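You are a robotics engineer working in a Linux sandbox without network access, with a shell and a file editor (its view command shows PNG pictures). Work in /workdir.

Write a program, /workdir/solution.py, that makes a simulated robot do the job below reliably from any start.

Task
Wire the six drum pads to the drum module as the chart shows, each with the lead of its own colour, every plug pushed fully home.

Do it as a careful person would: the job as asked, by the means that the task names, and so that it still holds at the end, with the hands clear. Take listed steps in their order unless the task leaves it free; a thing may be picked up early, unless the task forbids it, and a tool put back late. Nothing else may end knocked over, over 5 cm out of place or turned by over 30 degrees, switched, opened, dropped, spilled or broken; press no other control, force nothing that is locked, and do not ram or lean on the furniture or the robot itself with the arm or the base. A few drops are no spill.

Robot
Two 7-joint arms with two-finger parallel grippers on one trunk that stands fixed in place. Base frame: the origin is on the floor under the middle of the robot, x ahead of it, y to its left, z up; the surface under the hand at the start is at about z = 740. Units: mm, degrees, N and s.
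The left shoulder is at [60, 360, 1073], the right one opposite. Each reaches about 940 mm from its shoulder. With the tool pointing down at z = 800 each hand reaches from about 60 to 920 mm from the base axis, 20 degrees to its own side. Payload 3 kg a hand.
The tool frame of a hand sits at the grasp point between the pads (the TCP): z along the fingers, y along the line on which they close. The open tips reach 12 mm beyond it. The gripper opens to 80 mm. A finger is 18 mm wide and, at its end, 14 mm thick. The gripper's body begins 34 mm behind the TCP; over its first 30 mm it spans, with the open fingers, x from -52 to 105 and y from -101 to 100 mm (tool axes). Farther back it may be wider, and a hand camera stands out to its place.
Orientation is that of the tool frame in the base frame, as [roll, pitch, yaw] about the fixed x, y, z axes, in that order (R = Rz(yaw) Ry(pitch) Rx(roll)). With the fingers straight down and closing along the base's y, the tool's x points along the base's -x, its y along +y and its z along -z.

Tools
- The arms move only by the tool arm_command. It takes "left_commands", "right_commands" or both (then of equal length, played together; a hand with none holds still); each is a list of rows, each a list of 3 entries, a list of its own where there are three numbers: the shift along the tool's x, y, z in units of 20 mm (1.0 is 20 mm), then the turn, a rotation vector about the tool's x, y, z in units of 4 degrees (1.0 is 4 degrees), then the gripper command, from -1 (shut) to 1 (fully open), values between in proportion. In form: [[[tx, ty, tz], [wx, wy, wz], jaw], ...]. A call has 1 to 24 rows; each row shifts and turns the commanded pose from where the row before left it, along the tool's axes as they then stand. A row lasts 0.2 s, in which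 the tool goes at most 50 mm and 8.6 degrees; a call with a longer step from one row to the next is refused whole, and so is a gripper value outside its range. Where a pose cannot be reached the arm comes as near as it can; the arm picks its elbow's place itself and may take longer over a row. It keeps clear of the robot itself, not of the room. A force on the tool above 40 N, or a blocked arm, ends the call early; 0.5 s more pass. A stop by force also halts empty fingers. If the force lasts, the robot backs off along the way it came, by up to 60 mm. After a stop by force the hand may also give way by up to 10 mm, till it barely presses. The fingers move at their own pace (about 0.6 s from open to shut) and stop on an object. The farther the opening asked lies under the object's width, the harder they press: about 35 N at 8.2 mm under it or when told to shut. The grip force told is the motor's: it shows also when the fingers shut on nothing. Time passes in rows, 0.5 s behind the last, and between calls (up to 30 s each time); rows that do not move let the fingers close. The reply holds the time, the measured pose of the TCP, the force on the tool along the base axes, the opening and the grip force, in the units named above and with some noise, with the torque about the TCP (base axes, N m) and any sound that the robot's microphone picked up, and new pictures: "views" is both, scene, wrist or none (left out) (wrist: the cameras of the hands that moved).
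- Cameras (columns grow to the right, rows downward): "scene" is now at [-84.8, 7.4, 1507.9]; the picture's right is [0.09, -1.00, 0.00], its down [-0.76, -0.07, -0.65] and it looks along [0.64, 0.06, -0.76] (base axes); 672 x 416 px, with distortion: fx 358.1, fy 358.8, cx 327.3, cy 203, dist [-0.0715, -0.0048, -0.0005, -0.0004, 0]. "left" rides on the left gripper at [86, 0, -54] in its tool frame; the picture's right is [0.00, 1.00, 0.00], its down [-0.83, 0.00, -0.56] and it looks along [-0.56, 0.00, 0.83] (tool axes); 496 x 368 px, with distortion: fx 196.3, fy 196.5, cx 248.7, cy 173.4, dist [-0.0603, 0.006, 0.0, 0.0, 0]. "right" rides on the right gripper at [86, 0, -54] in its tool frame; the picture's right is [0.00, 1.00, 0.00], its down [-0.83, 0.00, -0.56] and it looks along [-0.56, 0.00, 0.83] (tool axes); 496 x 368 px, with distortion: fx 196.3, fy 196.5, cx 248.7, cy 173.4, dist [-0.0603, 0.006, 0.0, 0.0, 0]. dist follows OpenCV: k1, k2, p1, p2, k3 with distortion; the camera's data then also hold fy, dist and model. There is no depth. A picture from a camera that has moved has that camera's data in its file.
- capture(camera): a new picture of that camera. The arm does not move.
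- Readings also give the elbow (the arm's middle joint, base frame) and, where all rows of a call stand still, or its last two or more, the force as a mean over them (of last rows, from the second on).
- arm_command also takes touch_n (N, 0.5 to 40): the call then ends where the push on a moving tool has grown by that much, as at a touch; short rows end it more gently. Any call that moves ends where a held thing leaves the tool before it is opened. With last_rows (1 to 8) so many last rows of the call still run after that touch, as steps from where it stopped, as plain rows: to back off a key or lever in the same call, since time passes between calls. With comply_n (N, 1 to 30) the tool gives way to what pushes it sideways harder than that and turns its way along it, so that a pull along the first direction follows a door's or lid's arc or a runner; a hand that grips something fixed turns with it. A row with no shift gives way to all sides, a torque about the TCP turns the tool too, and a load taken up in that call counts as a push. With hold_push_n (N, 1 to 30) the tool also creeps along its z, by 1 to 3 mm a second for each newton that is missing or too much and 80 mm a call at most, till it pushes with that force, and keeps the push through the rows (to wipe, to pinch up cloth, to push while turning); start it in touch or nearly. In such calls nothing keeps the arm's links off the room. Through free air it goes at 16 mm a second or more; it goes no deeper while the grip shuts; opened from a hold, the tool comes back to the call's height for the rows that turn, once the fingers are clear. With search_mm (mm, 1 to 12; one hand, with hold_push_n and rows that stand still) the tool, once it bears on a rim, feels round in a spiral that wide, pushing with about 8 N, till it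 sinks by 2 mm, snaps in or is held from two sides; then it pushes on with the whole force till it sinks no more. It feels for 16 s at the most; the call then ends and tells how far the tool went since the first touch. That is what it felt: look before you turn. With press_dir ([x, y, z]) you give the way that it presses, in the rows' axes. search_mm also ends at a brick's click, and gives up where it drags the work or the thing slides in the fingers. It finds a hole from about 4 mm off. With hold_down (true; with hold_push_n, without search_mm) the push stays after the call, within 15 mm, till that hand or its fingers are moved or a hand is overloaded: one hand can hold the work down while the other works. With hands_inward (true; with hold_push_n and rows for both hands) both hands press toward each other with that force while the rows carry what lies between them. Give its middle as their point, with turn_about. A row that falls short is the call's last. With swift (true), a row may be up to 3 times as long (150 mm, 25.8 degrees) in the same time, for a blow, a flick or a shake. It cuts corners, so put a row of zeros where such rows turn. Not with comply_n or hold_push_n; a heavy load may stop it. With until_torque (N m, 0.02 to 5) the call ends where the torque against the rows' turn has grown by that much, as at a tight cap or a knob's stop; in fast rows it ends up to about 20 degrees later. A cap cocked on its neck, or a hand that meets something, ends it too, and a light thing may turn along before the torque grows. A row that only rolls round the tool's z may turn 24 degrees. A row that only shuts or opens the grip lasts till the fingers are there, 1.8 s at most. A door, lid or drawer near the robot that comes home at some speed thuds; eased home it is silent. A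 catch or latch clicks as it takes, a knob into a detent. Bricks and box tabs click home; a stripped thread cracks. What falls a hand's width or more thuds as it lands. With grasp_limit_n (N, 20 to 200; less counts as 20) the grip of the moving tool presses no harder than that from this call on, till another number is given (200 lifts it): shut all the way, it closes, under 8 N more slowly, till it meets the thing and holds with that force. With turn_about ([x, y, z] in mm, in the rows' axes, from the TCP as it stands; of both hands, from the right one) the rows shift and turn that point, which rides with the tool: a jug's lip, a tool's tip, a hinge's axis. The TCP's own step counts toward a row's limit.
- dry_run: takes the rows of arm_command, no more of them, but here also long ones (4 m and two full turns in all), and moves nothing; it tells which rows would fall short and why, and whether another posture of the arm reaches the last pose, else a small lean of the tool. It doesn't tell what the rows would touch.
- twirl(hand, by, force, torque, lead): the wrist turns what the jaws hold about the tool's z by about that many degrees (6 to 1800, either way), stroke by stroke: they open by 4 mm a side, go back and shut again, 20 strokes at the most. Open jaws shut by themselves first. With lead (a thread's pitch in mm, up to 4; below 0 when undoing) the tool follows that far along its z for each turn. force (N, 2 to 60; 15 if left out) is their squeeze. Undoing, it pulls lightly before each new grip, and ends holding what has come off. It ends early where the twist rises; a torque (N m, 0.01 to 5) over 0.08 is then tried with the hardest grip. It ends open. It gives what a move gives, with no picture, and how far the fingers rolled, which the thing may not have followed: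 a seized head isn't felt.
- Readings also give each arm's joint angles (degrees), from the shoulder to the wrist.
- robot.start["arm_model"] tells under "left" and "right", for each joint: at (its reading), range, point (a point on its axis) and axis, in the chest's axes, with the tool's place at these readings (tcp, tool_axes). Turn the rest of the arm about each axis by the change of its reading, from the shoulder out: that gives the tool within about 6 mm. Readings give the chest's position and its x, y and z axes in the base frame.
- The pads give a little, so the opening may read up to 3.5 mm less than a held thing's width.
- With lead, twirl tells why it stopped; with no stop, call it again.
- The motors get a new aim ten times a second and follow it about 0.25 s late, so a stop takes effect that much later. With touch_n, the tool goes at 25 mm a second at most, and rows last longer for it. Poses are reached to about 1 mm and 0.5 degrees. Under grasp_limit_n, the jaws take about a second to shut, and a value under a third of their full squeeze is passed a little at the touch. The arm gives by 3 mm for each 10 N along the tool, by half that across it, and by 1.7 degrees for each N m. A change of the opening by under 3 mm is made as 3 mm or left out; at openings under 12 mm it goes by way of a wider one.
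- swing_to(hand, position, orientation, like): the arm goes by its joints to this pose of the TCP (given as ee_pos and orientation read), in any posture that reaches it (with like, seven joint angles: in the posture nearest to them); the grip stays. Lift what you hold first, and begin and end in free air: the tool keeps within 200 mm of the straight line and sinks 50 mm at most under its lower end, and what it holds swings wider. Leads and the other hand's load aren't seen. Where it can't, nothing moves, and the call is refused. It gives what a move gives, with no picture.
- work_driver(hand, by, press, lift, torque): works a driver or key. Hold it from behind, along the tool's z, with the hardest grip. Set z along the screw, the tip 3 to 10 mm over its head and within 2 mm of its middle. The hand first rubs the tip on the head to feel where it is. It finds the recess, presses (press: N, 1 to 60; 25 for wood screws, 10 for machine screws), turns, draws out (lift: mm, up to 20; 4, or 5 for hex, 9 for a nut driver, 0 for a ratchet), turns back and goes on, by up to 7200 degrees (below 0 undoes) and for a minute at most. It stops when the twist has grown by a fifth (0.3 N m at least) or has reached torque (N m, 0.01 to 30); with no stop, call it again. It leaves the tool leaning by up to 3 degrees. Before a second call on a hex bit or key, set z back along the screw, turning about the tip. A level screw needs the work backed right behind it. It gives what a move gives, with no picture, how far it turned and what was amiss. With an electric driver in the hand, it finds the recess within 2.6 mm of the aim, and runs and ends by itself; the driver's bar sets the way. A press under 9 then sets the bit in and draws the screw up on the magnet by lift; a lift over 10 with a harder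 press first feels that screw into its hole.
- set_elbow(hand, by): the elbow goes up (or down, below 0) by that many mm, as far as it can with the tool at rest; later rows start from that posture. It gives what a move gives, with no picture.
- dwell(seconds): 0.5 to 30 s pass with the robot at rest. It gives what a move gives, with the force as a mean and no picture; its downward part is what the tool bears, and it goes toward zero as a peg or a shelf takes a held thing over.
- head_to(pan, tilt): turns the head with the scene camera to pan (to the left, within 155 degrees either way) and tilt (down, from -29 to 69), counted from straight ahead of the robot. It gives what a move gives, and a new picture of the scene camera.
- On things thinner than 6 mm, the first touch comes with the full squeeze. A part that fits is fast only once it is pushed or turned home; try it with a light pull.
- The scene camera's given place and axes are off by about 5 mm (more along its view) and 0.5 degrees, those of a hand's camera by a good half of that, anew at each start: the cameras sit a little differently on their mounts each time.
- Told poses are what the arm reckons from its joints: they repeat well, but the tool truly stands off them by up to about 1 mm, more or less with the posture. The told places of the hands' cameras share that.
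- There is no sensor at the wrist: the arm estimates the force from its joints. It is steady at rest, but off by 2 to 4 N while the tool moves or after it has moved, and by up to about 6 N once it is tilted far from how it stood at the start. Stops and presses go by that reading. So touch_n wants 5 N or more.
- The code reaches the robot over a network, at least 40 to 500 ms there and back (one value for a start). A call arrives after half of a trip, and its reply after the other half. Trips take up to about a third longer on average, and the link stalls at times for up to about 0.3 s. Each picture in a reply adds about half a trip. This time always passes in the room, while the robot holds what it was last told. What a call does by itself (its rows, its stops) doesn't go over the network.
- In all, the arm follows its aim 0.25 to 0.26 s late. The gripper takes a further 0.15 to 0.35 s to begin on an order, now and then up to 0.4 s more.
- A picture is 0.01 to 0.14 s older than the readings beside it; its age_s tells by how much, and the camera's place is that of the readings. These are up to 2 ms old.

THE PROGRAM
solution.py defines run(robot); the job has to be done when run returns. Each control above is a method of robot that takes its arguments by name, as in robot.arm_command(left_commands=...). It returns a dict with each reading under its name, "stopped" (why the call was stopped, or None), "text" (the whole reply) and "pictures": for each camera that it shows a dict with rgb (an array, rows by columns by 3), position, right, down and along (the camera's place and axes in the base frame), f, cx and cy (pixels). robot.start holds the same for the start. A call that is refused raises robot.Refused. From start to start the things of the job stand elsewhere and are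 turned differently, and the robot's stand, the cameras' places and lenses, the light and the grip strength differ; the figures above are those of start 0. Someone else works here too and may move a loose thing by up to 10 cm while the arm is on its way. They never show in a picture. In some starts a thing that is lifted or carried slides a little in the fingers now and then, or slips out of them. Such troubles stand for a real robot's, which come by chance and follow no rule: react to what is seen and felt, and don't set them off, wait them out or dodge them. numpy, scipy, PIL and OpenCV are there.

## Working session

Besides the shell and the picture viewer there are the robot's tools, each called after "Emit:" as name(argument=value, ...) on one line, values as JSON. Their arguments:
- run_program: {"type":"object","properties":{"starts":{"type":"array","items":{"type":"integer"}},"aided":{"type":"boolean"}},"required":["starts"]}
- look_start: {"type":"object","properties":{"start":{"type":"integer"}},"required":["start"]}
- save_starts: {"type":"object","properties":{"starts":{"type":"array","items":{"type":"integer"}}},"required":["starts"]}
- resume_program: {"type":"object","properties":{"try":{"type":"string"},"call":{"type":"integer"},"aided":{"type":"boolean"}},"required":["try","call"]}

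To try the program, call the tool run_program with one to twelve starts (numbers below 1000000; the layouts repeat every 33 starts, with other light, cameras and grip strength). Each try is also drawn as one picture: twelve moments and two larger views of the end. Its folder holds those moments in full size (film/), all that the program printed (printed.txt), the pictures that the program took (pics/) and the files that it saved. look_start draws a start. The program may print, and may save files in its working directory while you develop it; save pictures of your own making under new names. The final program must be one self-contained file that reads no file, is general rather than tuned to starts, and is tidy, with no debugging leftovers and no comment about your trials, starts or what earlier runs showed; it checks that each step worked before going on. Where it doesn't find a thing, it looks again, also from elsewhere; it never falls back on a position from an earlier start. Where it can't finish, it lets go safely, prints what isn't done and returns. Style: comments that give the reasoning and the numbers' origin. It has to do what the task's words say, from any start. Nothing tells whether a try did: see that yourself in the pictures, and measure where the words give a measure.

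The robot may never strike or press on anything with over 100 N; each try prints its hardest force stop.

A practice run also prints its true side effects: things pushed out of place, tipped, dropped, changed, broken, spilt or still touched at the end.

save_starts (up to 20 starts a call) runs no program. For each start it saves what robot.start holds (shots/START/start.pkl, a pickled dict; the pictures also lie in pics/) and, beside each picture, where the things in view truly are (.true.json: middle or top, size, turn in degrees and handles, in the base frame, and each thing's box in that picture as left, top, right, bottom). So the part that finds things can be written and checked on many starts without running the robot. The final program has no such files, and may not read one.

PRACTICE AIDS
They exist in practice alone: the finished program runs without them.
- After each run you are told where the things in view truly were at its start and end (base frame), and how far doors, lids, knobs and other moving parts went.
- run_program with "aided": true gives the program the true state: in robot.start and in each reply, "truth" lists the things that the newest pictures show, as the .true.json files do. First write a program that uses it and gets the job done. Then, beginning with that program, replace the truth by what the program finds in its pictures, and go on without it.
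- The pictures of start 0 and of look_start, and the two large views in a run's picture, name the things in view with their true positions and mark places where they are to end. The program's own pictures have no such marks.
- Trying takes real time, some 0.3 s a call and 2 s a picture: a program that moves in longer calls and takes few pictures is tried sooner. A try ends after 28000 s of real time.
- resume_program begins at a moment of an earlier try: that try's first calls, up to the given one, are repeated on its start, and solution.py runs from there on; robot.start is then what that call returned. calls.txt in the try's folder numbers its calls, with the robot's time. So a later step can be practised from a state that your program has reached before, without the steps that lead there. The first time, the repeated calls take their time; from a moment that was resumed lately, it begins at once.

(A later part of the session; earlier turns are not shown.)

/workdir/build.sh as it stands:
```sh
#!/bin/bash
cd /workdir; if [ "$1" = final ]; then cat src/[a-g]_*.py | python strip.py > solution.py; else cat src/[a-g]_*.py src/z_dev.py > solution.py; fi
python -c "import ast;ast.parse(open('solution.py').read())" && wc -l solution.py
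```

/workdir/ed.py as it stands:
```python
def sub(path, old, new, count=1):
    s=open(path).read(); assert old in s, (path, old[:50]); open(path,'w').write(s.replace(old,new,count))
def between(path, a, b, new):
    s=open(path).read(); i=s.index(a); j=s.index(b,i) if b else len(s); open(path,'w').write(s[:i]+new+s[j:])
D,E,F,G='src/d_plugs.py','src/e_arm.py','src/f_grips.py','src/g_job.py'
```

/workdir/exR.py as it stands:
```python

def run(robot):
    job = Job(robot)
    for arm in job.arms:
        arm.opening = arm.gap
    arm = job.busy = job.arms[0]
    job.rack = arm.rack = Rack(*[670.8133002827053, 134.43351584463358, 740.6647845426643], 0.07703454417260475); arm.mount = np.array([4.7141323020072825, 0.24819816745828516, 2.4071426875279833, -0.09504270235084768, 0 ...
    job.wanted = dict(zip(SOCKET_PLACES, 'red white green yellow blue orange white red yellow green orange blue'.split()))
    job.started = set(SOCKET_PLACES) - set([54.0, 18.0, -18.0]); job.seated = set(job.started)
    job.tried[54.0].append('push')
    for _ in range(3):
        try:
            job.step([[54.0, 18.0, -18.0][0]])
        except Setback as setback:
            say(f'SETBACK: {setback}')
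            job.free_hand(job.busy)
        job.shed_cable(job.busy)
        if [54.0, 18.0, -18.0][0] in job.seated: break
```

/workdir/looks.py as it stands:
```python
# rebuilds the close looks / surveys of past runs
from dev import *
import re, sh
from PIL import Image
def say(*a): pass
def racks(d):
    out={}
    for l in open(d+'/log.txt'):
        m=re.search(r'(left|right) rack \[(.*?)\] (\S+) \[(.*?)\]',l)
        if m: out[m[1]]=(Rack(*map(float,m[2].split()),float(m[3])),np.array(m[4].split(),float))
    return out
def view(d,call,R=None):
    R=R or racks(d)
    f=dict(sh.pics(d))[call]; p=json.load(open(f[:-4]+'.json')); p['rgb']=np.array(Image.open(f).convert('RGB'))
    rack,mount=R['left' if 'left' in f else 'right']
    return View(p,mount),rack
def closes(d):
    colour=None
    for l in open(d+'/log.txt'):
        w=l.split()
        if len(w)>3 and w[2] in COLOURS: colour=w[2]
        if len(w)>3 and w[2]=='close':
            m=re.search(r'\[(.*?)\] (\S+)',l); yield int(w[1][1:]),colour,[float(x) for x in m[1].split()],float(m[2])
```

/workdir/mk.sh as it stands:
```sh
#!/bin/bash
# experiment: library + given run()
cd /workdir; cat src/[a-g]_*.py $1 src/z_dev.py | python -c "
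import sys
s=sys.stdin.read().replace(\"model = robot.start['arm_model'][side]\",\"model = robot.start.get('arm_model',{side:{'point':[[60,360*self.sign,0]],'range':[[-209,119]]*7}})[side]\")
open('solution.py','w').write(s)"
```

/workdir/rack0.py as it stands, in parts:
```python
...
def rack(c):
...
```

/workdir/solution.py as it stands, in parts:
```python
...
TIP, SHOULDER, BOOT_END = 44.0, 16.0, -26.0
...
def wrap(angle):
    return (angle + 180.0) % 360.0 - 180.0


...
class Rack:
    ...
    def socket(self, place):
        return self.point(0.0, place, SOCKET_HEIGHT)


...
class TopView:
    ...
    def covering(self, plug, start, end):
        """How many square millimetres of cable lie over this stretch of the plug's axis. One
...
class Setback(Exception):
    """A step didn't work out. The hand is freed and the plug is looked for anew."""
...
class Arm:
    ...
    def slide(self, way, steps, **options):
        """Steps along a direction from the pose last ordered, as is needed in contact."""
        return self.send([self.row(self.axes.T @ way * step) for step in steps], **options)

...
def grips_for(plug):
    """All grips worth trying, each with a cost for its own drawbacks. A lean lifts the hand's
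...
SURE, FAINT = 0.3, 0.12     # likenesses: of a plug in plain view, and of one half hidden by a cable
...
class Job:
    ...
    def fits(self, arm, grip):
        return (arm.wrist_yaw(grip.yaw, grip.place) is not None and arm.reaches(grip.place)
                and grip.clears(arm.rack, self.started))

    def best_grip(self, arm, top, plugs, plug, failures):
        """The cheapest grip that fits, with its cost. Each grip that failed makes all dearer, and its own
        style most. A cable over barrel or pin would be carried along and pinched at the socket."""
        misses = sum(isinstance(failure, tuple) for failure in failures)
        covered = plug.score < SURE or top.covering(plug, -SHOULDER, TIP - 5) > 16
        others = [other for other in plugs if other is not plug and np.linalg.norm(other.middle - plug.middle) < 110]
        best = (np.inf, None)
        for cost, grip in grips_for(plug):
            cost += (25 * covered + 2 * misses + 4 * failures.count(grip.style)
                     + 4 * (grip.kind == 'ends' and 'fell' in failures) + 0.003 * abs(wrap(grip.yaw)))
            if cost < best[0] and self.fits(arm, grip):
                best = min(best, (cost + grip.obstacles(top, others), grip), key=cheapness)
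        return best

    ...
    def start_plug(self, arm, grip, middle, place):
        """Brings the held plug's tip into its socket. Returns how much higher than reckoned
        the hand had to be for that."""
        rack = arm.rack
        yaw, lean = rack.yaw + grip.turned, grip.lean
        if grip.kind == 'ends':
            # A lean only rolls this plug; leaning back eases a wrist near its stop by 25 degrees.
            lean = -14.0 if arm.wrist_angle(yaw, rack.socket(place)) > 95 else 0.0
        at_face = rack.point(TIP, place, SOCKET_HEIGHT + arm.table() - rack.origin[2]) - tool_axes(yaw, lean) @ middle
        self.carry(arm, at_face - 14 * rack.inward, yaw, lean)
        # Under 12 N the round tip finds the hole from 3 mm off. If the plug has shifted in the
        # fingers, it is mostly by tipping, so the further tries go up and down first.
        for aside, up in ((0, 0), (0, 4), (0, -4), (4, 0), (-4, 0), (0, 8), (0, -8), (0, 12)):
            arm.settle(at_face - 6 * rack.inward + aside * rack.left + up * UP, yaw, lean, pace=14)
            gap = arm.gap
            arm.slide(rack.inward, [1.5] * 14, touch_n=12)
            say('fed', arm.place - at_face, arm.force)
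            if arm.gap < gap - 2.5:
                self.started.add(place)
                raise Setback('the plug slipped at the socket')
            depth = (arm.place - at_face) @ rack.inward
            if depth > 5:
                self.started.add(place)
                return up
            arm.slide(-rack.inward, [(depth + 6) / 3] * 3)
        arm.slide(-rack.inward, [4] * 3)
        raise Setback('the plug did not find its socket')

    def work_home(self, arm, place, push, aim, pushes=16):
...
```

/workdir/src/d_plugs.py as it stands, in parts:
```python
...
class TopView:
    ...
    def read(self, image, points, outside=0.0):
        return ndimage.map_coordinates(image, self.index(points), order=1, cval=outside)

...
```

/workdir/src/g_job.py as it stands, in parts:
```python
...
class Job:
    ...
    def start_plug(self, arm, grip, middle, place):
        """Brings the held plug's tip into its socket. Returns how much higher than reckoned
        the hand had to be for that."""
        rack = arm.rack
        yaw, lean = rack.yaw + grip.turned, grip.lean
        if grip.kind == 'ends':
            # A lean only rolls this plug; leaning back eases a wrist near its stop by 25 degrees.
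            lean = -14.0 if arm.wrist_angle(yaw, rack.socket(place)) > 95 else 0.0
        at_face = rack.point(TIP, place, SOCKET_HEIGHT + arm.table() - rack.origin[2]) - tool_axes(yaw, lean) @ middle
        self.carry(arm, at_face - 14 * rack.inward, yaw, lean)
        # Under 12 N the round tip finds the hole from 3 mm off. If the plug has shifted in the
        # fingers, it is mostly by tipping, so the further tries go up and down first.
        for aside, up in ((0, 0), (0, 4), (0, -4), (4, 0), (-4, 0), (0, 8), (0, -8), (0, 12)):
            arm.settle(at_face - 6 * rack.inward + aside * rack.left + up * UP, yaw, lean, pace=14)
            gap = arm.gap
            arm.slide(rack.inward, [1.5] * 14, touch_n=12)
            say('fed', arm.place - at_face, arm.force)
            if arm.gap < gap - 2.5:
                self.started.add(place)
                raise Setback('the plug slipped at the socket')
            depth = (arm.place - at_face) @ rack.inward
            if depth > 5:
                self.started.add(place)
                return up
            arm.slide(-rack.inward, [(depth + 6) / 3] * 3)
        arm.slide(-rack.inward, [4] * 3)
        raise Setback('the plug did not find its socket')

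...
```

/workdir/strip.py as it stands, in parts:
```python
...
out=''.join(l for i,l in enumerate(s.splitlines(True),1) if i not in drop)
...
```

Emit:
resume_program(try="runs/036_start170", call=422)

```text
start 170: the program ran to its end; ended at 939 s after 65 calls; force stops 0; side effects: none; picture: runs/041_start170/film.png
truly, at the start (base frame, mm): red lead middle [621.0, 355.0, 743.0]; red plug middle [604.0, 175.0, 747.0], turned 161.0 degrees; red plug middle [646.0, 176.0, 747.0], turned 175.0 degrees; white lead middle [416.0, 443.0, 743.0]; white plug middle [396.0, 263.0, 747.0], turned 6.0 degrees; white plug middle [438.0, 263.0, 747.0], turned 176.0 degrees; green lead middle [496.0, 342.0, 743.0]; green plug middle [463.0, 163.0, 747.0], turned 2.0 degrees; green plug middle [505.0, 160.0, 747.0], turned 172.0 degrees; yellow lead middle [463.0, -108.0, 743.0]; yellow plug middle [419.0, 67.0, 747.0], turned -178.0 degrees; yellow plug middle [460.0, 73.0, 747.0], turned -179.0 degrees; blue lead middle [643.0, -217.0, 743.0]; blue plug middle [609.0, -40.0, 747.0], turned -166.0 degrees; blue plug middle [642.0, -37.0, 747.0], turned -179.0 degrees; orange lead middle [560.0, -106.0, 743.0]
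truly, at the end (base frame, mm): red lead middle [556.0, 392.0, 752.0]; red plug middle [535.0, 148.0, 752.0], turned -24.0 degrees; red plug middle [663.0, 525.0, 776.0], turned 90.0 degrees; white lead middle [499.0, 321.0, 756.0]; white plug middle [663.0, 415.0, 776.0], turned 91.0 degrees; green lead middle [486.0, 362.0, 748.0]; green plug middle [464.0, 166.0, 747.0], turned 0.0 degrees; green plug middle [663.0, 305.0, 776.0], turned -88.0 degrees; yellow lead middle [497.0, -31.0, 747.0]; yellow plug middle [663.0, -35.0, 776.0], turned -84.0 degrees; yellow plug middle [466.0, 118.0, 747.0], turned 41.0 degrees; blue lead middle [602.0, -6.0, 778.0]; blue plug middle [663.0, 45.0, 776.0], turned 88.0 degrees; blue plug middle [663.0, -145.0, 776.0], turned 89.0 degrees; orange lead middle [508.0, -90.0, 756.0]; orange plug middle [663.0, 81.0, 776.0], turned 81.0 degrees
```

```bash
cd /workdir && cut -c7-100 runs/041_start170/log.txt | grep -v "swung" | head -44
```

```text
c2 turn 54.0
c2 red 54.0 [(array([110.,  37.]), -17, 0.67)] 3.2
c4 close [110.   37.8] -14 0.75 sides turned 0.0 lean 0.0 tips 0.6 -4.0 0.0 cost 0.0
c7 touch True early -1.2 [-0.3  1.8  1.4]
c9 gap 13.4
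c14 fed [0.1 0.5 0.1] [-4.4  0.7 -0.4]
c17 fed [0.2 0.1 3.5] [-3.1  1.9  0. ]
c22 fed [ 0.3 -0.3 -4. ] [-2.3 -0.2  1. ]
c25 fed [ 0.5  4.3 -0.8] [-2.5  0.8  0.4]
c30 fed [ 0.7 -4.6 -0.4] [-0.8  2.1  0.5]
c33 fed [13.1 -0.5 10.2] [-8.7 -0.2  5.1]
c34   push -9.54929658551372 [14.6 -0.5 42.6] [-23.4  -0.4   1.7] 13.6  
c35   push -11.54929658551372 [12.7 -0.8 41.4] [-22.4  -1.    0.8] 13.6  
c36   push -7.549296585513719 [12.9 -1.  42.4] [-24.3  -0.4  -0.6] 13.6  
c37   push -13.54929658551372 [11.7 -1.  41.4] [-24.2  -1.6   3.2] 13.6  
c41 SETBACK: the plug did not snap home
c44 socket 54.0 out 36.2 side 5.2 heading -27.5 score 0.07
c44 SETBACK: the plug did not stay in its socket
c47 turn 54.0
c47 red 54.0 [(array([40.,  2.]), -100, 0.6)] 10.4
c49 close [39.9  3.6] -99 0.82 ends turned 90.0 lean 0.0 tips 10.7 0.0 0.0 cost 9.7
c54 touch True early -0.6 [1.4 1.8 1.8]
c56 gap 31.2
c56 LAY True True
```

```bash
cd /workdir && cat > feds.py <<'EOF'
import glob,re,collections
O=((0, 0), (0, 4), (0, -4), (4, 0), (-4, 0), (0, 8), (0, -8), (0, 12))
C=collections.Counter()
for d in sorted(glob.glob('runs/02[4-9]_*')+glob.glob('runs/03*_*')):
    try: L=open(d+'/log.txt').read().splitlines()
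    except: continue
    n=0;kind=None;last=None
    for l in L:
        w=l.split()
        if len(w)<3: continue
        if w[2]=='close': kind='sides' if 'sides' in l else 'ends'; n=0
        if w[2]=='fed': n+=1; last=l
        if w[2] in('SEATED','SETBACK:') and n:
            res='ok' if w[2]=='SEATED' else ' '.join(w[5:])
            C[kind,n,res]+=1
            if n>2: print(d[5:],kind,O[n-1],res,last[6:60])
            n=0
for k in sorted(C): print(k,C[k],end='; ')
EOF
python feds.py
```

```text
024_start106 sides (0, -4) ok c253 fed [ 6.9 -0.1 -4.5] [-1.6 -0.7 -0.3]
024_start110 sides (0, -4) ok c271 fed [ 8.4  0.4 -4. ] [ 1.1  1.7 -1.6]
024_start115 ends (-4, 0) ok c255 fed [ 9.5 -2.4 -0.4] [ 0.2  3.6 -2.5]
027_start124 sides (0, -4) ok c164 fed [ 8.8 -0.4 -4.4] [-0.7 -2.4 -1.6]
027_start124 ends (4, 0) ok c328 fed [7.9 4.5 0.3] [-1.9  3.3  0.8]
027_start131 sides (0, 12) did not find its socket c205 fed [-1.5 -0.3 12.3] [-1.9 -0.6 -0.4]
029_start133 sides (0, 12) did not find its socket c307 fed [-2.4  0.6 12.1] [-3.5  0.1 -0.2]
031_start138 sides (0, -4) ok c447 fed [10.   0.1 -4.5] [0.  0.4 1.2]
032_start150 sides (0, -4) ok c401 fed [ 7.2  0.  -4.3] [-1.7 -1.5 -0.9]
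032_start198 ends (4, 0) ok c423 fed [ 7.8  3.  -0.4] [ 0.2 -1.  -0.2]
035_start216 sides (0, -4) ok c282 fed [ 7.4 -0.  -4.7] [-2.7  0.4 -1.7]
035_start218 ends (-4, 0) ok c189 fed [ 7.7 -2.6 -0.8] [-1.  -1.4  1.3]
('ends', 1, 'did not snap home') 2; ('ends', 1, 'did not stay in its socket') 14; ('ends', 1, 'missed the barrel') 2; ('ends', 1, 'ok') 352; ('ends', 2, 'ok') 3; ('ends', 2, 'slipped at the socket') 2; ('ends', 4, 'ok') 2; ('ends', 5, 'ok') 2; ('sides', 1, 'did not snap home') 4; ('sides', 1, 'ok') 479; ('sides', 2, 'ok') 20; ('sides', 3, 'ok') 6; ('sides', 8, 'did not find its socket') 2; 
```

```bash
cd /workdir && cat > p21.py <<'EOF'
from ed import *
sub(G,'''        # Under 12 N the round tip finds the hole from 3 mm off. If the plug has shifted in the
        # fingers, it is mostly by tipping, so the further tries go up and down first.
        for aside, up in ((0, 0), (0, 4), (0, -4), (4, 0), (-4, 0), (0, 8), (0, -8), (0, 12)):''','''        # Under 12 N the round tip finds the hole from 3 mm off. If the plug has shifted in the
        # fingers, it is mostly by tipping, so the further tries go up and down first. A caught
        # cable raises the tip much more; searching higher then would slip it over the box's top.
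        for aside, up in ((0, 0), (0, 4), (0, -4), (4, 0), (-4, 0), (0, -8), (0, -12)):''')
EOF
python p21.py && ./build.sh && python cal.py 036_start170 473 "[54.0, 18.0, -18.0]" 4 "job.tried[54.0].append('push')"
```

```text
1552 solution.py
[670.81 134.43 740.66] 0.07703454417260475 [ 4.71  0.25  2.41 -0.1   0.07  0.26] 0.11169828126217851 [422]
```

Emit:
resume_program(try="runs/036_start170", call=422)

```text
start 170: the program ran to its end; ended at 1083 s after 155 calls; force stops 0; side effects: none; picture: runs/042_start170/film.png
truly, at the start (base frame, mm): red lead middle [621.0, 355.0, 743.0]; red plug middle [604.0, 175.0, 747.0], turned 161.0 degrees; red plug middle [646.0, 176.0, 747.0], turned 175.0 degrees; white lead middle [416.0, 443.0, 743.0]; white plug middle [396.0, 263.0, 747.0], turned 6.0 degrees; white plug middle [438.0, 263.0, 747.0], turned 176.0 degrees; green lead middle [496.0, 342.0, 743.0]; green plug middle [463.0, 163.0, 747.0], turned 2.0 degrees; green plug middle [505.0, 160.0, 747.0], turned 172.0 degrees; yellow lead middle [463.0, -108.0, 743.0]; yellow plug middle [419.0, 67.0, 747.0], turned -178.0 degrees; yellow plug middle [460.0, 73.0, 747.0], turned -179.0 degrees; blue lead middle [643.0, -217.0, 743.0]; blue plug middle [609.0, -40.0, 747.0], turned -166.0 degrees; blue plug middle [642.0, -37.0, 747.0], turned -179.0 degrees; orange lead middle [560.0, -106.0, 743.0]
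truly, at the end (base frame, mm): red lead middle [569.0, 383.0, 757.0]; red plug middle [643.0, 189.0, 775.0], turned -89.0 degrees; red plug middle [663.0, 525.0, 776.0], turned 90.0 degrees; white lead middle [499.0, 321.0, 756.0]; white plug middle [663.0, 415.0, 776.0], turned 91.0 degrees; white plug middle [663.0, 225.0, 776.0], turned -99.0 degrees; green lead middle [486.0, 362.0, 748.0]; green plug middle [464.0, 166.0, 747.0], turned 0.0 degrees; green plug middle [663.0, 305.0, 776.0], turned -88.0 degrees; yellow lead middle [497.0, -31.0, 747.0]; yellow plug middle [663.0, -35.0, 776.0], turned -84.0 degrees; yellow plug middle [466.0, 118.0, 747.0], turned 41.0 degrees; blue lead middle [602.0, -6.0, 778.0]; blue plug middle [663.0, 45.0, 776.0], turned 88.0 degrees; blue plug middle [663.0, -145.0, 776.0], turned 89.0 degrees; orange lead middle [508.0, -90.0, 756.0]
```

```bash
cd /workdir && cut -c7-100 runs/042_start170/log.txt | grep -v "swung\|turn \|touch" | head -36
```

```text
c2 red 54.0 [(array([110.,  37.]), -17, 0.67)] 3.2
c4 close [109.8  37.7] -14 0.75 sides turned 0.0 lean 0.0 tips 0.6 -4.0 0.0 cost 0.0
c9 gap 13.4
c14 fed [-0.5  0.1 -0.2] [-2.3  0.9  0.4]
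c17 fed [-0.6 -0.3  3.5] [-3.4  0.8  1.3]
c21 fed [-0.4  0.4 -4.4] [-2.9 -0.3  1.7]
c24 fed [-0.3  4.1 -0.3] [-3.6  0.9  0.9]
c28 fed [-0.3 -4.3 -0.5] [-2.5  0.4  0.9]
c33 fed [-0.2  0.2 -8.1] [-1.9  0.4  1.4]
c38 fed [  4.8   0.4 -14.1] [-2.7  0.5 -0.6]
c40 SETBACK: the plug did not find its socket
c45 red 54.0 [(array([63., 49.]), -2, 0.62)] 11.5
c47 close [62.1 49.3] 1 0.74 sides turned 0.0 lean 0.0 tips 0.6 -4.0 0.0 cost 6.0
c52 gap 13.6
c57 fed [-0.2 -0.2 -0.8] [-1.5  0.1  1.3]
c60 fed [-0.4 -0.4  4.1] [-3.7  0.6  1.6]
c65 fed [-0.  -0.5 -3.9] [-2.6  0.6  1.7]
c69 fed [-0.2  3.7 -0.4] [-2.4  0.2 -0.3]
c73 fed [-0.2 -3.8 -1. ] [-1.8  0.   2.2]
c77 fed [-0.1  0.2 -8.7] [-1.1  0.3  0.3]
c80 fed [  2.7   0.1 -13.7] [-0.2  0.  -2.5]
c82 SETBACK: the plug did not find its socket
c87 red 54.0 [(array([63., 49.]), -5, 0.65)] 11.7
c89 close [62.5 49.2] -1 0.74 sides turned 0.0 lean 0.0 tips 4.8 -4.0 0.0 cost 9.0
c95 gap 13.2
c102 fed [0.4 0.8 0.7] [-2.5  1.9  1.3]
c107 fed [ 0.7 -0.6  3.5] [-2.3  1.3  1.6]
c110 fed [ 0.9  0.2 -4.4] [-3.1  0.   0.4]
c115 fed [ 1.5  3.8 -0.1] [-1.4  0.9 -0.1]
c118 fed [ 1.4 -4.  -0.5] [-2.8  1.   0.5]
c121 fed [ 2.2 -0.3 -8.2] [-0.3  1.7  0.3]
c126 fed [  3.6  -0.1 -12.6] [-1.7  1.1 -0.9]
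c128 SETBACK: the plug did not find its socket
c138 red 54.0 [(array([119.,  38.]), -22, 0.69)] 9.9
c140 close [119.2  39.2] -15 0.76 ends turned 90.0 lean 0.0 tips 10.7 0.0 0.0 cost 9.9
c145 gap 31.0
```

```bash
cd /workdir && cat > p22.py <<'EOF'
from ed import *
sub(G,'''        # fingers, it is mostly by tipping, so the further tries go up and down first. A caught
        # cable raises the tip much more; searching higher then would slip it over the box's top.
        for aside, up in ((0, 0), (0, 4), (0, -4), (4, 0), (-4, 0), (0, -8), (0, -12)):''','''        # fingers, it is mostly by tipping, so the further tries go up and down first. A caught
        # cable can raise the tip by 15 mm; searching higher would then slip it over the box's top.
        for aside, up in ((0, 0), (0, 4), (0, -4), (4, 0), (-4, 0), (0, -8)):''')
sub(G,'''        arm.slide(-rack.inward, [4] * 3)
        raise Setback('the plug did not find its socket')''','''        arm.slide(-rack.inward, [4] * 3)
        self.tried[place].append('tipped')
        raise Setback('the plug did not find its socket')''')
between(G,"    def best_grip(self, arm, top, plugs, plug, failures):","            if cost < best[0] and self.fits(arm, grip):",'''    def best_grip(self, arm, top, plugs, plug, failures):
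        """The cheapest grip that fits, with its cost. Each grip that failed makes all dearer, and its own
        style most. A cable over barrel or pin would be carried along and pinched at the socket."""
        misses = sum(isinstance(failure, tuple) for failure in failures)
        # Only held by its sides can a plug tip over, and only let go by its ends fall out.
        risks = {'sides': 8 * ('tipped' in failures), 'ends': 4 * ('fell' in failures)}
        covered = plug.score < SURE or top.covering(plug, -SHOULDER, TIP - 5) > 16
        others = [other for other in plugs if other is not plug and np.linalg.norm(other.middle - plug.middle) < 110]
        best = (np.inf, None)
        for cost, grip in grips_for(plug):
            cost += 25 * covered + 2 * misses + 4 * failures.count(grip.style) + risks[grip.kind] + 0.003 * abs(wrap(grip.yaw))
''')
EOF
python p22.py && ./build.sh final && cp -r src src_v11 && sed -n '/    def fetch/,/# ---- the whole/p' solution.py
```

```text
1503 solution.py
    def fetch(self, arm, place, wide, all_plugs):
        """Puts a loose plug into this socket, or else lays it more handily."""
        colour, failures = self.wanted[place], self.tried[place]
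        choices = [(plug, *self.best_grip(arm, wide, all_plugs, plug, failures)) for plug in self.candidates(place)]
        afar, cost, grip = min(choices, key=lambda choice: choice[1] > AWKWARD)
        self.last_seen.pop(colour, None)
        top, plugs, seen = self.look_closely(arm, afar, arm.wrist_yaw(grip.yaw, grip.place) if grip else arm.rack.yaw)
        if seen:
            plug, (cost, grip) = seen, self.best_grip(arm, top, plugs, seen, failures)
        else:
            # Once, it may have been moved. If it then shows only from afar again, something hides it.
            failures.append('gone')
            if failures.count('gone') % 2 and afar.score > SURE:
                raise Setback(f'the {colour} plug is no longer there')
            plug, cost, grip = afar, np.inf, None
        if cost > AWKWARD + 5 * min(failures.count('shift'), 2):
            plug = plug if plug.score > SURE else wide.by_cable(afar)
            options = [*self.cable_grips(arm, wide, all_plugs, plug, 64), *self.rakes(arm, wide, all_plugs, plug)]
            cable_cost, cable_grip, way = min(options, key=cheapness, default=(np.inf, None, 0))
            if cable_cost < 2 * cost:
                # Once the plug lies otherwise, grips that failed on it deserve a new chance.
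                failures[:] = [failure for failure in failures if not isinstance(failure, tuple)] + ['shift']
                self.readied = place
                return self.pluck(arm, wide, all_plugs, plug, cable_grip, way) if cable_grip.opening else self.rake(arm, cable_grip)
        if grip is None:
            raise Setback(f'the {colour} lead lies out of reach')
        failures.append(grip.style)
        middle = self.take(arm, grip)
        # A plug whose cable drew it out of the socket is better taken by its sides and not let go.
        fell = grip.kind == 'ends' and failures.count('fell') > failures.count('shift')
        if fell or not grip.plugs_in or top.ambiguous(plug):
            self.lay_down(arm, self.free_spot(arm, wide, all_plugs, plug).middle)
            failures[-1] = 'shift'
            self.readied = place
            return
        higher = self.start_plug(arm, grip, middle, place)
        if grip.kind == 'sides':
            # A hand that had to go higher holds the plug tip down.
            self.push_home(arm, place, -np.degrees(higher / (TIP - grip.along)))
        else:
            self.let_go(arm)

    # ---- the whole
```

Emit:
run_program(starts=[178,179,180,181,182,183,184,185,186,200,203,222])

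```text
start 178: the program ran to its end; ended at 665 s after 393 calls; force stops 1, the hardest at 40 N; side effects: none; picture: runs/043_start178/film.png
truly, at the start (base frame, mm): red lead middle [508.0, 261.0, 743.0]; red plug middle [491.0, 85.0, 747.0], turned 61.0 degrees; red plug middle [532.0, 79.0, 747.0], turned 168.0 degrees; white lead middle [395.0, 261.0, 744.0]; white plug middle [306.0, 100.0, 747.0], turned 158.0 degrees; white plug middle [352.0, 88.0, 747.0], turned -156.0 degrees; green lead middle [380.0, 243.0, 744.0]; green plug middle [401.0, 65.0, 747.0], turned -170.0 degrees; green plug middle [440.0, 69.0, 747.0], turned -166.0 degrees; yellow lead middle [371.0, -346.0, 743.0]; yellow plug middle [321.0, -171.0, 747.0], turned -176.0 degrees; yellow plug middle [362.0, -165.0, 747.0], turned -177.0 degrees; blue lead middle [528.0, -265.0, 743.0]; blue plug middle [488.0, -88.0, 747.0], turned 13.0 degrees; blue plug middle [530.0, -83.0, 747.0], turned -177.0 degrees; orange lead middle [430.0, -238.0, 743.0]
truly, at the end (base frame, mm): red lead middle [419.0, 206.0, 753.0]; red plug middle [563.0, 39.0, 776.0], turned 92.0 degrees; red plug middle [563.0, 375.0, 776.0], turned 91.0 degrees; white lead middle [414.0, 147.0, 758.0]; white plug middle [563.0, 265.0, 776.0], turned 93.0 degrees; white plug middle [563.0, 75.0, 776.0], turned -94.0 degrees; green lead middle [396.0, 87.0, 754.0]; green plug middle [563.0, -33.0, 776.0], turned 90.0 degrees; green plug middle [563.0, 155.0, 776.0], turned 90.0 degrees; yellow lead middle [400.0, -92.0, 755.0]; yellow plug middle [563.0, -185.0, 776.0], turned 92.0 degrees; yellow plug middle [563.0, 3.0, 776.0], turned 89.0 degrees; blue lead middle [497.0, -249.0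, 754.0]; blue plug middle [563.0, -105.0, 776.0], turned -94.0 degrees; blue plug middle [563.0, -295.0, 776.0], turned 90.0 degrees; orange lead middle [472.0, -269.0, 760.0]
All six pads are wired.

start 179: the program ran to its end; ended at 867 s after 489 calls; force stops 0; side effects: none; picture: runs/043_start179/film.png
truly, at the start (base frame, mm): red lead middle [623.0, 271.0, 743.0]; red plug middle [638.0, 90.0, 747.0], turned 141.0 degrees; red plug middle [679.0, 99.0, 747.0], turned 179.0 degrees; white lead middle [459.0, 254.0, 743.0]; white plug middle [470.0, 72.0, 747.0], turned 17.0 degrees; white plug middle [511.0, 79.0, 747.0], turned -174.0 degrees; green lead middle [538.0, 365.0, 743.0]; green plug middle [548.0, 184.0, 747.0], turned 15.0 degrees; green plug middle [589.0, 191.0, 747.0], turned -175.0 degrees; yellow lead middle [501.0, -214.0, 743.0]; yellow plug middle [457.0, -34.0, 747.0], turned -179.0 degrees; yellow plug middle [500.0, -37.0, 747.0], turned 42.0 degrees; blue lead middle [672.0, -255.0, 743.0]; blue plug middle [640.0, -76.0, 747.0], turned 10.0 degrees; blue plug middle [682.0, -74.0, 747.0], turned -179.0 degrees; orange lead middle [565.0, -251.0, 744.0]
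truly, at the end (base frame, mm): red lead middle [560.0, 269.0, 752.0]; red plug middle [713.0, 89.0, 776.0], turned 92.0 degrees; red plug middle [713.0, 425.0, 776.0], turned -90.0 degrees; white lead middle [549.0, 221.0, 755.0]; white plug middle [713.0, 315.0, 776.0], turned 93.0 degrees; white plug middle [713.0, 125.0, 776.0], turned 100.0 degrees; green lead middle [566.0, 102.0, 758.0]; green plug middle [713.0, 17.0, 776.0], turned -90.0 degrees; green plug middle [713.0, 205.0, 776.0], turned 91.0 degrees; yellow lead middle [550.0, -43.0, 754.0]; yellow plug middle [713.0, -135.0, 776.0], turned 89.0 degrees; yellow plug middle [713.0, 53.0, 776.0], turned -92.0 degrees; blue lead middle [557.0, -154.0, 753.0]; blue plug middle [713.0, -55.0, 776.0], turned 90.0 degrees; blue plug middle [713.0, -245.0, 776.0], turned 90.0 degrees; orange lead middle [559.0, -182.0, 757.0]
All six pads are wired.

start 180: the program ran to its end; ended at 773 s after 442 calls; force stops 1, the hardest at 40 N; side effects: none; picture: runs/043_start180/film.png
truly, at the start (base frame, mm): red lead middle [632.0, 420.0, 744.0]; red plug middle [589.0, 244.0, 747.0], turned 169.0 degrees; red plug middle [631.0, 239.0, 747.0], turned 9.0 degrees; white lead middle [417.0, 354.0, 743.0]; white plug middle [419.0, 172.0, 747.0], turned 13.0 degrees; white plug middle [461.0, 177.0, 747.0], turned -177.0 degrees; green lead middle [601.0, 306.0, 743.0]; green plug middle [556.0, 130.0, 747.0], turned 1.0 degrees; green plug middle [597.0, 124.0, 747.0], turned 166.0 degrees; yellow lead middle [443.0, -185.0, 743.0]; yellow plug middle [416.0, -5.0, 747.0], turned 177.0 degrees; yellow plug middle [458.0, -4.0, 747.0], turned 176.0 degrees; blue lead middle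 [562.0, -174.0, 746.0]; blue plug middle [574.0, -2.0, 747.0], turned 1.0 degrees; blue plug middle [619.0, 1.0, 747.0], turned -17.0 degrees; orange lead middle [534.0, -208.0, 744.0]
truly, at the end (base frame, mm): red lead middle [547.0, 308.0, 761.0]; red plug middle [663.0, 139.0, 776.0], turned -90.0 degrees; red plug middle [663.0, 475.0, 776.0], turned 90.0 degrees; white lead middle [499.0, 272.0, 755.0]; white plug middle [663.0, 365.0, 776.0], turned 89.0 degrees; white plug middle [663.0, 175.0, 776.0], turned 90.0 degrees; green lead middle [558.0, 230.0, 753.0]; green plug middle [663.0, 255.0, 776.0], turned -98.0 degrees; green plug middle [663.0, 67.0, 776.0], turned -92.0 degrees; yellow lead middle [500.0, 7.0, 754.0]; yellow plug middle [663.0, -85.0, 776.0], turned 87.0 degrees; yellow plug middle [663.0, 103.0, 776.0], turned -50.0 degrees; blue lead middle [560.0, -166.0, 768.0]; blue plug middle [663.0, -6.0, 776.0], turned -90.0 degrees; blue plug middle [663.0, -195.0, 776.0], turned -90.0 degrees; orange lead middle [544.0, -140.0, 790.0]
Setback: the fingers closed to 20 mm, which is not the barrel.
All six pads are wired.

start 181: the program ran to its end; ended at 713 s after 411 calls; force stops 2, the hardest at 40 N; side effects: none; picture: runs/043_start181/film.png
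truly, at the start (base frame, mm): red lead middle [665.0, 275.0, 743.0]; red plug middle [642.0, 95.0, 747.0], turned 159.0 degrees; red plug middle [684.0, 95.0, 747.0], turned 173.0 degrees; white lead middle [507.0, 410.0, 743.0]; white plug middle [479.0, 230.0, 747.0], turned 3.0 degrees; white plug middle [520.0, 229.0, 747.0], turned 173.0 degrees; green lead middle [592.0, 285.0, 743.0]; green plug middle [560.0, 106.0, 747.0], turned 2.0 degrees; green plug middle [601.0, 103.0, 747.0], turned 172.0 degrees; yellow lead middle [519.0, -170.0, 743.0]; yellow plug middle [460.0, 5.0, 747.0], turned -172.0 degrees; yellow plug middle [502.0, 6.0, 747.0], turned -175.0 degrees; blue lead middle [656.0, -262.0, 743.0]; blue plug middle [632.0, -82.0, 747.0], turned 11.0 degrees; blue plug middle [674.0, -81.0, 747.0], turned 177.0 degrees; orange lead middle [592.0, -307.0, 744.0]
truly, at the end (base frame, mm): red lead middle [572.0, 253.0, 758.0]; red plug middle [713.0, 89.0, 776.0], turned 89.0 degrees; red plug middle [713.0, 424.0, 776.0], turned 90.0 degrees; white lead middle [549.0, 232.0, 755.0]; white plug middle [713.0, 315.0, 776.0], turned -93.0 degrees; white plug middle [713.0, 125.0, 776.0], turned 91.0 degrees; green lead middle [550.0, 114.0, 754.0]; green plug middle [713.0, 205.0, 776.0], turned 92.0 degrees; green plug middle [713.0, 17.0, 776.0], turned -88.0 degrees; yellow lead middle [551.0, -47.0, 753.0]; yellow plug middle [713.0, -135.0, 776.0], turned -87.0 degrees; yellow plug middle [713.0, 53.0, 776.0], turned 91.0 degrees; blue lead middle [541.0, -149.0, 752.0]; blue plug middle [713.0, -55.0, 776.0], turned 90.0 degrees; blue plug middle [713.0, -245.0, 776.0], turned 89.0 degrees; orange lead middle [559.0, -185.0, 756.0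]
All six pads are wired.

start 182: the program ran to its end; ended at 1061 s after 556 calls; force stops 0; side effects: none; picture: runs/043_start182/film.png
truly, at the start (base frame, mm): red lead middle [686.0, 220.0, 743.0]; red plug middle [649.0, 42.0, 747.0], turned 155.0 degrees; red plug middle [691.0, 39.0, 747.0], turned 168.0 degrees; white lead middle [463.0, 204.0, 743.0]; white plug middle [446.0, 23.0, 747.0], turned 7.0 degrees; white plug middle [487.0, 24.0, 747.0], turned 177.0 degrees; green lead middle [613.0, 307.0, 743.0]; green plug middle [559.0, 134.0, 747.0], turned -5.0 degrees; green plug middle [600.0, 126.0, 747.0], turned 165.0 degrees; yellow lead middle [513.0, -280.0, 743.0]; yellow plug middle [465.0, -102.0, 747.0], turned -174.0 degrees; yellow plug middle [504.0, -102.0, 747.0], turned 21.0 degrees; blue lead middle [658.0, -308.0, 743.0]; blue plug middle [635.0, -133.0, 747.0], turned 14.0 degrees; blue plug middle [677.0, -126.0, 747.0], turned -171.0 degrees; orange lead middle [619.0, -194.0, 746.0]
truly, at the end (base frame, mm): red lead middle [597.0, 205.0, 759.0]; red plug middle [713.0, 39.0, 776.0], turned -90.0 degrees; red plug middle [713.0, 375.0, 776.0], turned 91.0 degrees; white lead middle [556.0, 138.0, 756.0]; white plug middle [713.0, 265.0, 776.0], turned 92.0 degrees; white plug middle [713.0, 75.0, 776.0], turned 84.0 degrees; green lead middle [547.0, 97.0, 755.0]; green plug middle [713.0, -33.0, 776.0], turned 87.0 degrees; green plug middle [713.0, 155.0, 776.0], turned -90.0 degrees; yellow lead middle [552.0, -99.0, 753.0]; yellow plug middle [713.0, -185.0, 776.0], turned 87.0 degrees; yellow plug middle [713.0, 3.0, 776.0], turned 106.0 degrees; blue lead middle [556.0, -179.0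, 755.0]; blue plug middle [713.0, -295.0, 776.0], turned 57.0 degrees; blue plug middle [713.0, -105.0, 776.0], turned -90.0 degrees; orange lead middle [587.0, -230.0, 767.0]
Setback: the plug did not snap home.
Setback: the plug did not snap home.
Setback: the blue plug is no longer there.
Setback: the fingers missed the cable.
All six pads are wired.

start 183: the program ran to its end; ended at 733 s after 365 calls; force stops 0; side effects: none; picture: runs/043_start183/film.png
truly, at the start (base frame, mm): red lead middle [682.0, 205.0, 743.0]; red plug middle [638.0, 29.0, 747.0], turned 152.0 degrees; red plug middle [679.0, 24.0, 747.0], turned 166.0 degrees; white lead middle [443.0, 280.0, 742.0]; white plug middle [461.0, 99.0, 747.0], turned -168.0 degrees; white plug middle [502.0, 108.0, 747.0], turned -168.0 degrees; green lead middle [552.0, 229.0, 743.0]; green plug middle [551.0, 47.0, 747.0], turned 12.0 degrees; green plug middle [593.0, 52.0, 747.0], turned -178.0 degrees; yellow lead middle [543.0, -292.0, 744.0]; yellow plug middle [470.0, -133.0, 747.0], turned 14.0 degrees; yellow plug middle [500.0, -112.0, 747.0], turned 25.0 degrees; blue lead middle [671.0, -252.0, 743.0]; blue plug middle [634.0, -83.0, 747.0], turned 25.0 degrees; blue plug middle [674.0, -68.0, 747.0], turned -162.0 degrees; orange lead middle [569.0, -260.0, 744.0]
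truly, at the end (base frame, mm): red lead middle [624.0, 231.0, 757.0]; red plug middle [713.0, 39.0, 776.0], turned -90.0 degrees; red plug middle [713.0, 375.0, 776.0], turned 89.0 degrees; white lead middle [557.0, 158.0, 754.0]; white plug middle [713.0, 265.0, 776.0], turned -90.0 degrees; white plug middle [713.0, 75.0, 776.0], turned 78.0 degrees; green lead middle [543.0, 89.0, 752.0]; green plug middle [713.0, -33.0, 776.0], turned -87.0 degrees; green plug middle [713.0, 155.0, 776.0], turned 96.0 degrees; yellow lead middle [550.0, -94.0, 754.0]; yellow plug middle [713.0, -185.0, 776.0], turned 72.0 degrees; yellow plug middle [713.0, 3.0, 776.0], turned -90.0 degrees; blue lead middle [577.0, -215.0, 755.0]; blue plug middle [713.0, -105.0, 776.0], turned 92.0 degrees; blue plug middle [713.0, -295.0, 776.0], turned 90.0 degrees; orange lead middle [569.0, -231.0, 758.0]
All six pads are wired.

start 184: the program ran to its end; ended at 675 s after 396 calls; force stops 1, the hardest at 40 N; side effects: none; picture: runs/043_start184/film.png
truly, at the start (base frame, mm): red lead middle [561.0, 238.0, 743.0]; red plug middle [548.0, 61.0, 747.0], turned 103.0 degrees; red plug middle [589.0, 56.0, 747.0], turned 170.0 degrees; white lead middle [374.0, 297.0, 744.0]; white plug middle [349.0, 118.0, 747.0], turned 178.0 degrees; white plug middle [382.0, 117.0, 747.0], turned 173.0 degrees; green lead middle [417.0, 282.0, 743.0]; green plug middle [431.0, 100.0, 747.0], turned -170.0 degrees; green plug middle [471.0, 110.0, 747.0], turned -170.0 degrees; yellow lead middle [422.0, -187.0, 747.0]; yellow plug middle [387.0, -8.0, 747.0], turned 13.0 degrees; yellow plug middle [431.0, -12.0, 747.0], turned -8.0 degrees; blue lead middle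 [580.0, -344.0, 743.0]; blue plug middle [547.0, -165.0, 747.0], turned 11.0 degrees; blue plug middle [589.0, -163.0, 747.0], turned -179.0 degrees; orange lead middle [437.0, -206.0, 743.0]
truly, at the end (base frame, mm): red lead middle [468.0, 197.0, 754.0]; red plug middle [613.0, 39.0, 776.0], turned 91.0 degrees; red plug middle [613.0, 375.0, 776.0], turned 90.0 degrees; white lead middle [463.0, 144.0, 758.0]; white plug middle [613.0, 265.0, 776.0], turned 92.0 degrees; white plug middle [613.0, 75.0, 776.0], turned -91.0 degrees; green lead middle [444.0, 91.0, 756.0]; green plug middle [613.0, -33.0, 776.0], turned -89.0 degrees; green plug middle [613.0, 155.0, 776.0], turned 89.0 degrees; yellow lead middle [441.0, -96.0, 756.0]; yellow plug middle [613.0, -185.0, 776.0], turned 96.0 degrees; yellow plug middle [613.0, 3.0, 776.0], turned -90.0 degrees; blue lead middle [441.0, -198.0, 755.0]; blue plug middle [613.0, -105.0, 776.0], turned 90.0 degrees; blue plug middle [613.0, -295.0, 776.0], turned 90.0 degrees; orange lead middle [459.0, -238.0, 753.0]
All six pads are wired.

start 185: the program ran to its end; ended at 853 s after 456 calls; force stops 2, the hardest at 40 N; side effects: none; picture: runs/043_start185/film.png
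truly, at the start (base frame, mm): red lead middle [452.0, 277.0, 743.0]; red plug middle [443.0, 95.0, 747.0], turned 164.0 degrees; red plug middle [485.0, 98.0, 747.0], turned 177.0 degrees; white lead middle [293.0, 242.0, 744.0]; white plug middle [254.0, 63.0, 747.0], turned 176.0 degrees; white plug middle [297.0, 63.0, 747.0], turned 178.0 degrees; green lead middle [318.0, 342.0, 744.0]; green plug middle [362.0, 169.0, 747.0], turned -166.0 degrees; green plug middle [394.0, 176.0, 747.0], turned 38.0 degrees; yellow lead middle [286.0, -259.0, 743.0]; yellow plug middle [269.0, -78.0, 747.0], turned 173.0 degrees; yellow plug middle [311.0, -79.0, 747.0], turned 173.0 degrees; blue lead middle [418.0, -258.0, 745.0]; blue plug middle [444.0, -78.0, 747.0], turned -145.0 degrees; blue plug middle [492.0, -91.0, 747.0], turned 153.0 degrees; orange lead middle [408.0, -154.0, 743.0]
truly, at the end (base frame, mm): red lead middle [382.0, 220.0, 761.0]; red plug middle [513.0, 425.0, 776.0], turned 90.0 degrees; red plug middle [513.0, 89.0, 776.0], turned 89.0 degrees; white lead middle [347.0, 217.0, 756.0]; white plug middle [513.0, 315.0, 776.0], turned 91.0 degrees; white plug middle [513.0, 125.0, 776.0], turned -85.0 degrees; green lead middle [346.0, 130.0, 756.0]; green plug middle [513.0, 17.0, 776.0], turned -90.0 degrees; green plug middle [513.0, 205.0, 776.0], turned 91.0 degrees; yellow lead middle [350.0, -43.0, 754.0]; yellow plug middle [513.0, -135.0, 776.0], turned -89.0 degrees; yellow plug middle [513.0, 53.0, 776.0], turned -85.0 degrees; blue lead middle [426.0, -213.0, 759.0]; blue plug middle [513.0, -55.0, 776.0], turned -90.0 degrees; blue plug middle [513.0, -245.0, 776.0], turned -90.0 degrees; orange lead middle [398.0, -187.0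, 758.0]
Setback: the plug did not stay in its socket.
All six pads are wired.

start 186: the program ran to its end; ended at 662 s after 410 calls; force stops 1, the hardest at 40 N; side effects: none; picture: runs/043_start186/film.png
truly, at the start (base frame, mm): red lead middle [610.0, 198.0, 743.0]; red plug middle [585.0, 24.0, 747.0], turned 82.0 degrees; red plug middle [626.0, 15.0, 747.0], turned 165.0 degrees; white lead middle [422.0, 204.0, 743.0]; white plug middle [422.0, 22.0, 747.0], turned 12.0 degrees; white plug middle [464.0, 27.0, 747.0], turned -178.0 degrees; green lead middle [527.0, 213.0, 743.0]; green plug middle [503.0, 33.0, 747.0], turned 5.0 degrees; green plug middle [545.0, 32.0, 747.0], turned 175.0 degrees; yellow lead middle [396.0, -276.0, 743.0]; yellow plug middle [405.0, -95.0, 747.0], turned -9.0 degrees; yellow plug middle [447.0, -102.0, 747.0], turned -5.0 degrees; blue lead middle [597.0, -279.0, 743.0]; blue plug middle [583.0, -98.0, 747.0], turned 4.0 degrees; blue plug middle [626.0, -100.0, 747.0], turned 175.0 degrees; orange lead middle [477.0, -369.0, 743.0]
truly, at the end (base frame, mm): red lead middle [517.0, 208.0, 753.0]; red plug middle [663.0, 39.0, 776.0], turned 90.0 degrees; red plug middle [663.0, 375.0, 776.0], turned 91.0 degrees; white lead middle [503.0, 157.0, 755.0]; white plug middle [663.0, 265.0, 776.0], turned 97.0 degrees; white plug middle [663.0, 75.0, 776.0], turned 89.0 degrees; green lead middle [493.0, 90.0, 754.0]; green plug middle [663.0, -33.0, 776.0], turned -102.0 degrees; green plug middle [663.0, 155.0, 776.0], turned 91.0 degrees; yellow lead middle [500.0, -95.0, 753.0]; yellow plug middle [663.0, -185.0, 776.0], turned 88.0 degrees; yellow plug middle [663.0, 3.0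, 776.0], turned 89.0 degrees; blue lead middle [491.0, -202.0, 753.0]; blue plug middle [663.0, -105.0, 776.0], turned 90.0 degrees; blue plug middle [663.0, -295.0, 776.0], turned 90.0 degrees; orange lead middle [508.0, -235.0, 757.0]
All six pads are wired.

start 200: the program ran to its end; ended at 723 s after 427 calls; force stops 1, the hardest at 40 N; side effects: none; picture: runs/043_start200/film.png
truly, at the start (base frame, mm): red lead middle [517.0, 230.0, 743.0]; red plug middle [482.0, 52.0, 747.0], turned 155.0 degrees; red plug middle [523.0, 49.0, 747.0], turned 169.0 degrees; white lead middle [313.0, 288.0, 743.0]; white plug middle [306.0, 106.0, 747.0], turned 10.0 degrees; white plug middle [348.0, 109.0, 747.0], turned -180.0 degrees; green lead middle [401.0, 282.0, 743.0]; green plug middle [403.0, 100.0, 747.0], turned 13.0 degrees; green plug middle [444.0, 105.0, 747.0], turned -177.0 degrees; yellow lead middle [310.0, -271.0, 743.0]; yellow plug middle [298.0, -90.0, 747.0], turned 170.0 degrees; yellow plug middle [340.0, -93.0, 747.0], turned 172.0 degrees; blue lead middle [473.0, -248.0, 743.0]; blue plug middle [496.0, -68.0, 747.0], turned -7.0 degrees; blue plug middle [537.0, -78.0, 747.0], turned 163.0 degrees; orange lead middle [323.0, -153.0, 745.0]
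truly, at the end (base frame, mm): red lead middle [472.0, 232.0, 756.0]; red plug middle [563.0, 39.0, 776.0], turned -90.0 degrees; red plug middle [563.0, 375.0, 776.0], turned 90.0 degrees; white lead middle [400.0, 161.0, 755.0]; white plug middle [563.0, 265.0, 776.0], turned -90.0 degrees; white plug middle [563.0, 75.0, 776.0], turned -87.0 degrees; green lead middle [398.0, 94.0, 766.0]; green plug middle [563.0, 155.0, 776.0], turned -100.0 degrees; green plug middle [563.0, -33.0, 776.0], turned 97.0 degrees; yellow lead middle [399.0, -94.0, 755.0]; yellow plug middle [563.0, -185.0, 776.0], turned -87.0 degrees; yellow plug middle [563.0, 3.0, 776.0], turned 97.0 degrees; blue lead middle [390.0, -200.0, 753.0]; blue plug middle [563.0, -105.0, 776.0], turned 88.0 degrees; blue plug middle [563.0, -295.0, 776.0], turned 89.0 degrees; orange lead middle [407.0, -236.0, 754.0]
Setback: the plug did not stay in its socket.
All six pads are wired.

start 203: the program ran to its end; ended at 652 s after 378 calls; force stops 0; side effects: none; picture: runs/043_start203/film.png
truly, at the start (base frame, mm): red lead middle [621.0, 355.0, 743.0]; red plug middle [604.0, 175.0, 747.0], turned 161.0 degrees; red plug middle [646.0, 176.0, 747.0], turned 175.0 degrees; white lead middle [416.0, 443.0, 743.0]; white plug middle [396.0, 263.0, 747.0], turned 6.0 degrees; white plug middle [438.0, 263.0, 747.0], turned 176.0 degrees; green lead middle [496.0, 342.0, 743.0]; green plug middle [463.0, 163.0, 747.0], turned 2.0 degrees; green plug middle [505.0, 160.0, 747.0], turned 172.0 degrees; yellow lead middle [463.0, -108.0, 743.0]; yellow plug middle [419.0, 67.0, 747.0], turned -178.0 degrees; yellow plug middle [460.0, 73.0, 747.0], turned -179.0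 degrees; blue lead middle [643.0, -217.0, 743.0]; blue plug middle [609.0, -40.0, 747.0], turned -166.0 degrees; blue plug middle [642.0, -37.0, 747.0], turned -179.0 degrees; orange lead middle [560.0, -106.0, 743.0]
truly, at the end (base frame, mm): red lead middle [516.0, 358.0, 753.0]; red plug middle [663.0, 189.0, 776.0], turned 90.0 degrees; red plug middle [663.0, 525.0, 776.0], turned 91.0 degrees; white lead middle [504.0, 309.0, 755.0]; white plug middle [663.0, 415.0, 776.0], turned -93.0 degrees; white plug middle [663.0, 225.0, 776.0], turned -90.0 degrees; green lead middle [493.0, 241.0, 754.0]; green plug middle [663.0, 117.0, 776.0], turned -90.0 degrees; green plug middle [663.0, 305.0, 776.0], turned -92.0 degrees; yellow lead middle [500.0, 56.0, 753.0]; yellow plug middle [663.0, -35.0, 776.0], turned 77.0 degrees; yellow plug middle [663.0, 153.0, 776.0], turned 88.0 degrees; blue lead middle [492.0, -45.0, 753.0]; blue plug middle [663.0, 45.0, 776.0], turned 88.0 degrees; blue plug middle [663.0, -145.0, 776.0], turned 90.0 degrees; orange lead middle [509.0, -83.0, 757.0]
All six pads are wired.

start 222: the program ran to its end; ended at 675 s after 396 calls; force stops 0; side effects: none; picture: runs/043_start222/film.png
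truly, at the start (base frame, mm): red lead middle [584.0, 237.0, 744.0]; red plug middle [637.0, 64.0, 747.0], turned 24.0 degrees; red plug middle [677.0, 80.0, 747.0], turned 24.0 degrees; white lead middle [557.0, 276.0, 747.0]; white plug middle [465.0, 121.0, 747.0], turned 162.0 degrees; white plug middle [499.0, 104.0, 747.0], turned 160.0 degrees; green lead middle [554.0, 237.0, 746.0]; green plug middle [548.0, 56.0, 747.0], turned -176.0 degrees; green plug middle [583.0, 59.0, 747.0], turned -171.0 degrees; yellow lead middle [506.0, -277.0, 743.0]; yellow plug middle [456.0, -100.0, 747.0], turned -169.0 degrees; yellow plug middle [498.0, -98.0, 747.0], turned -177.0 degrees; blue lead middle [633.0, -328.0, 743.0]; blue plug middle [625.0, -147.0, 747.0], turned 2.0 degrees; blue plug middle [667.0, -149.0, 747.0], turned 147.0 degrees; orange lead middle [521.0, -287.0, 747.0]
truly, at the end (base frame, mm): red lead middle [576.0, 172.0, 758.0]; red plug middle [713.0, 39.0, 776.0], turned 90.0 degrees; red plug middle [713.0, 375.0, 776.0], turned 90.0 degrees; white lead middle [580.0, 175.0, 756.0]; white plug middle [713.0, 265.0, 776.0], turned -91.0 degrees; white plug middle [713.0, 75.0, 776.0], turned -101.0 degrees; green lead middle [584.0, 124.0, 757.0]; green plug middle [713.0, -33.0, 776.0], turned 90.0 degrees; green plug middle [713.0, 155.0, 776.0], turned 90.0 degrees; yellow lead middle [569.0, -124.0, 755.0]; yellow plug middle [713.0, -185.0, 776.0], turned 84.0 degrees; yellow plug middle [713.0, 3.0, 776.0], turned -91.0 degrees; blue lead middle [541.0, -198.0, 756.0]; blue plug middle [713.0, -105.0, 776.0], turned 90.0 degrees; blue plug middle [713.0, -295.0, 776.0], turned 89.0 degrees; orange lead middle [568.0, -229.0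, 764.0]
All six pads are wired.
```

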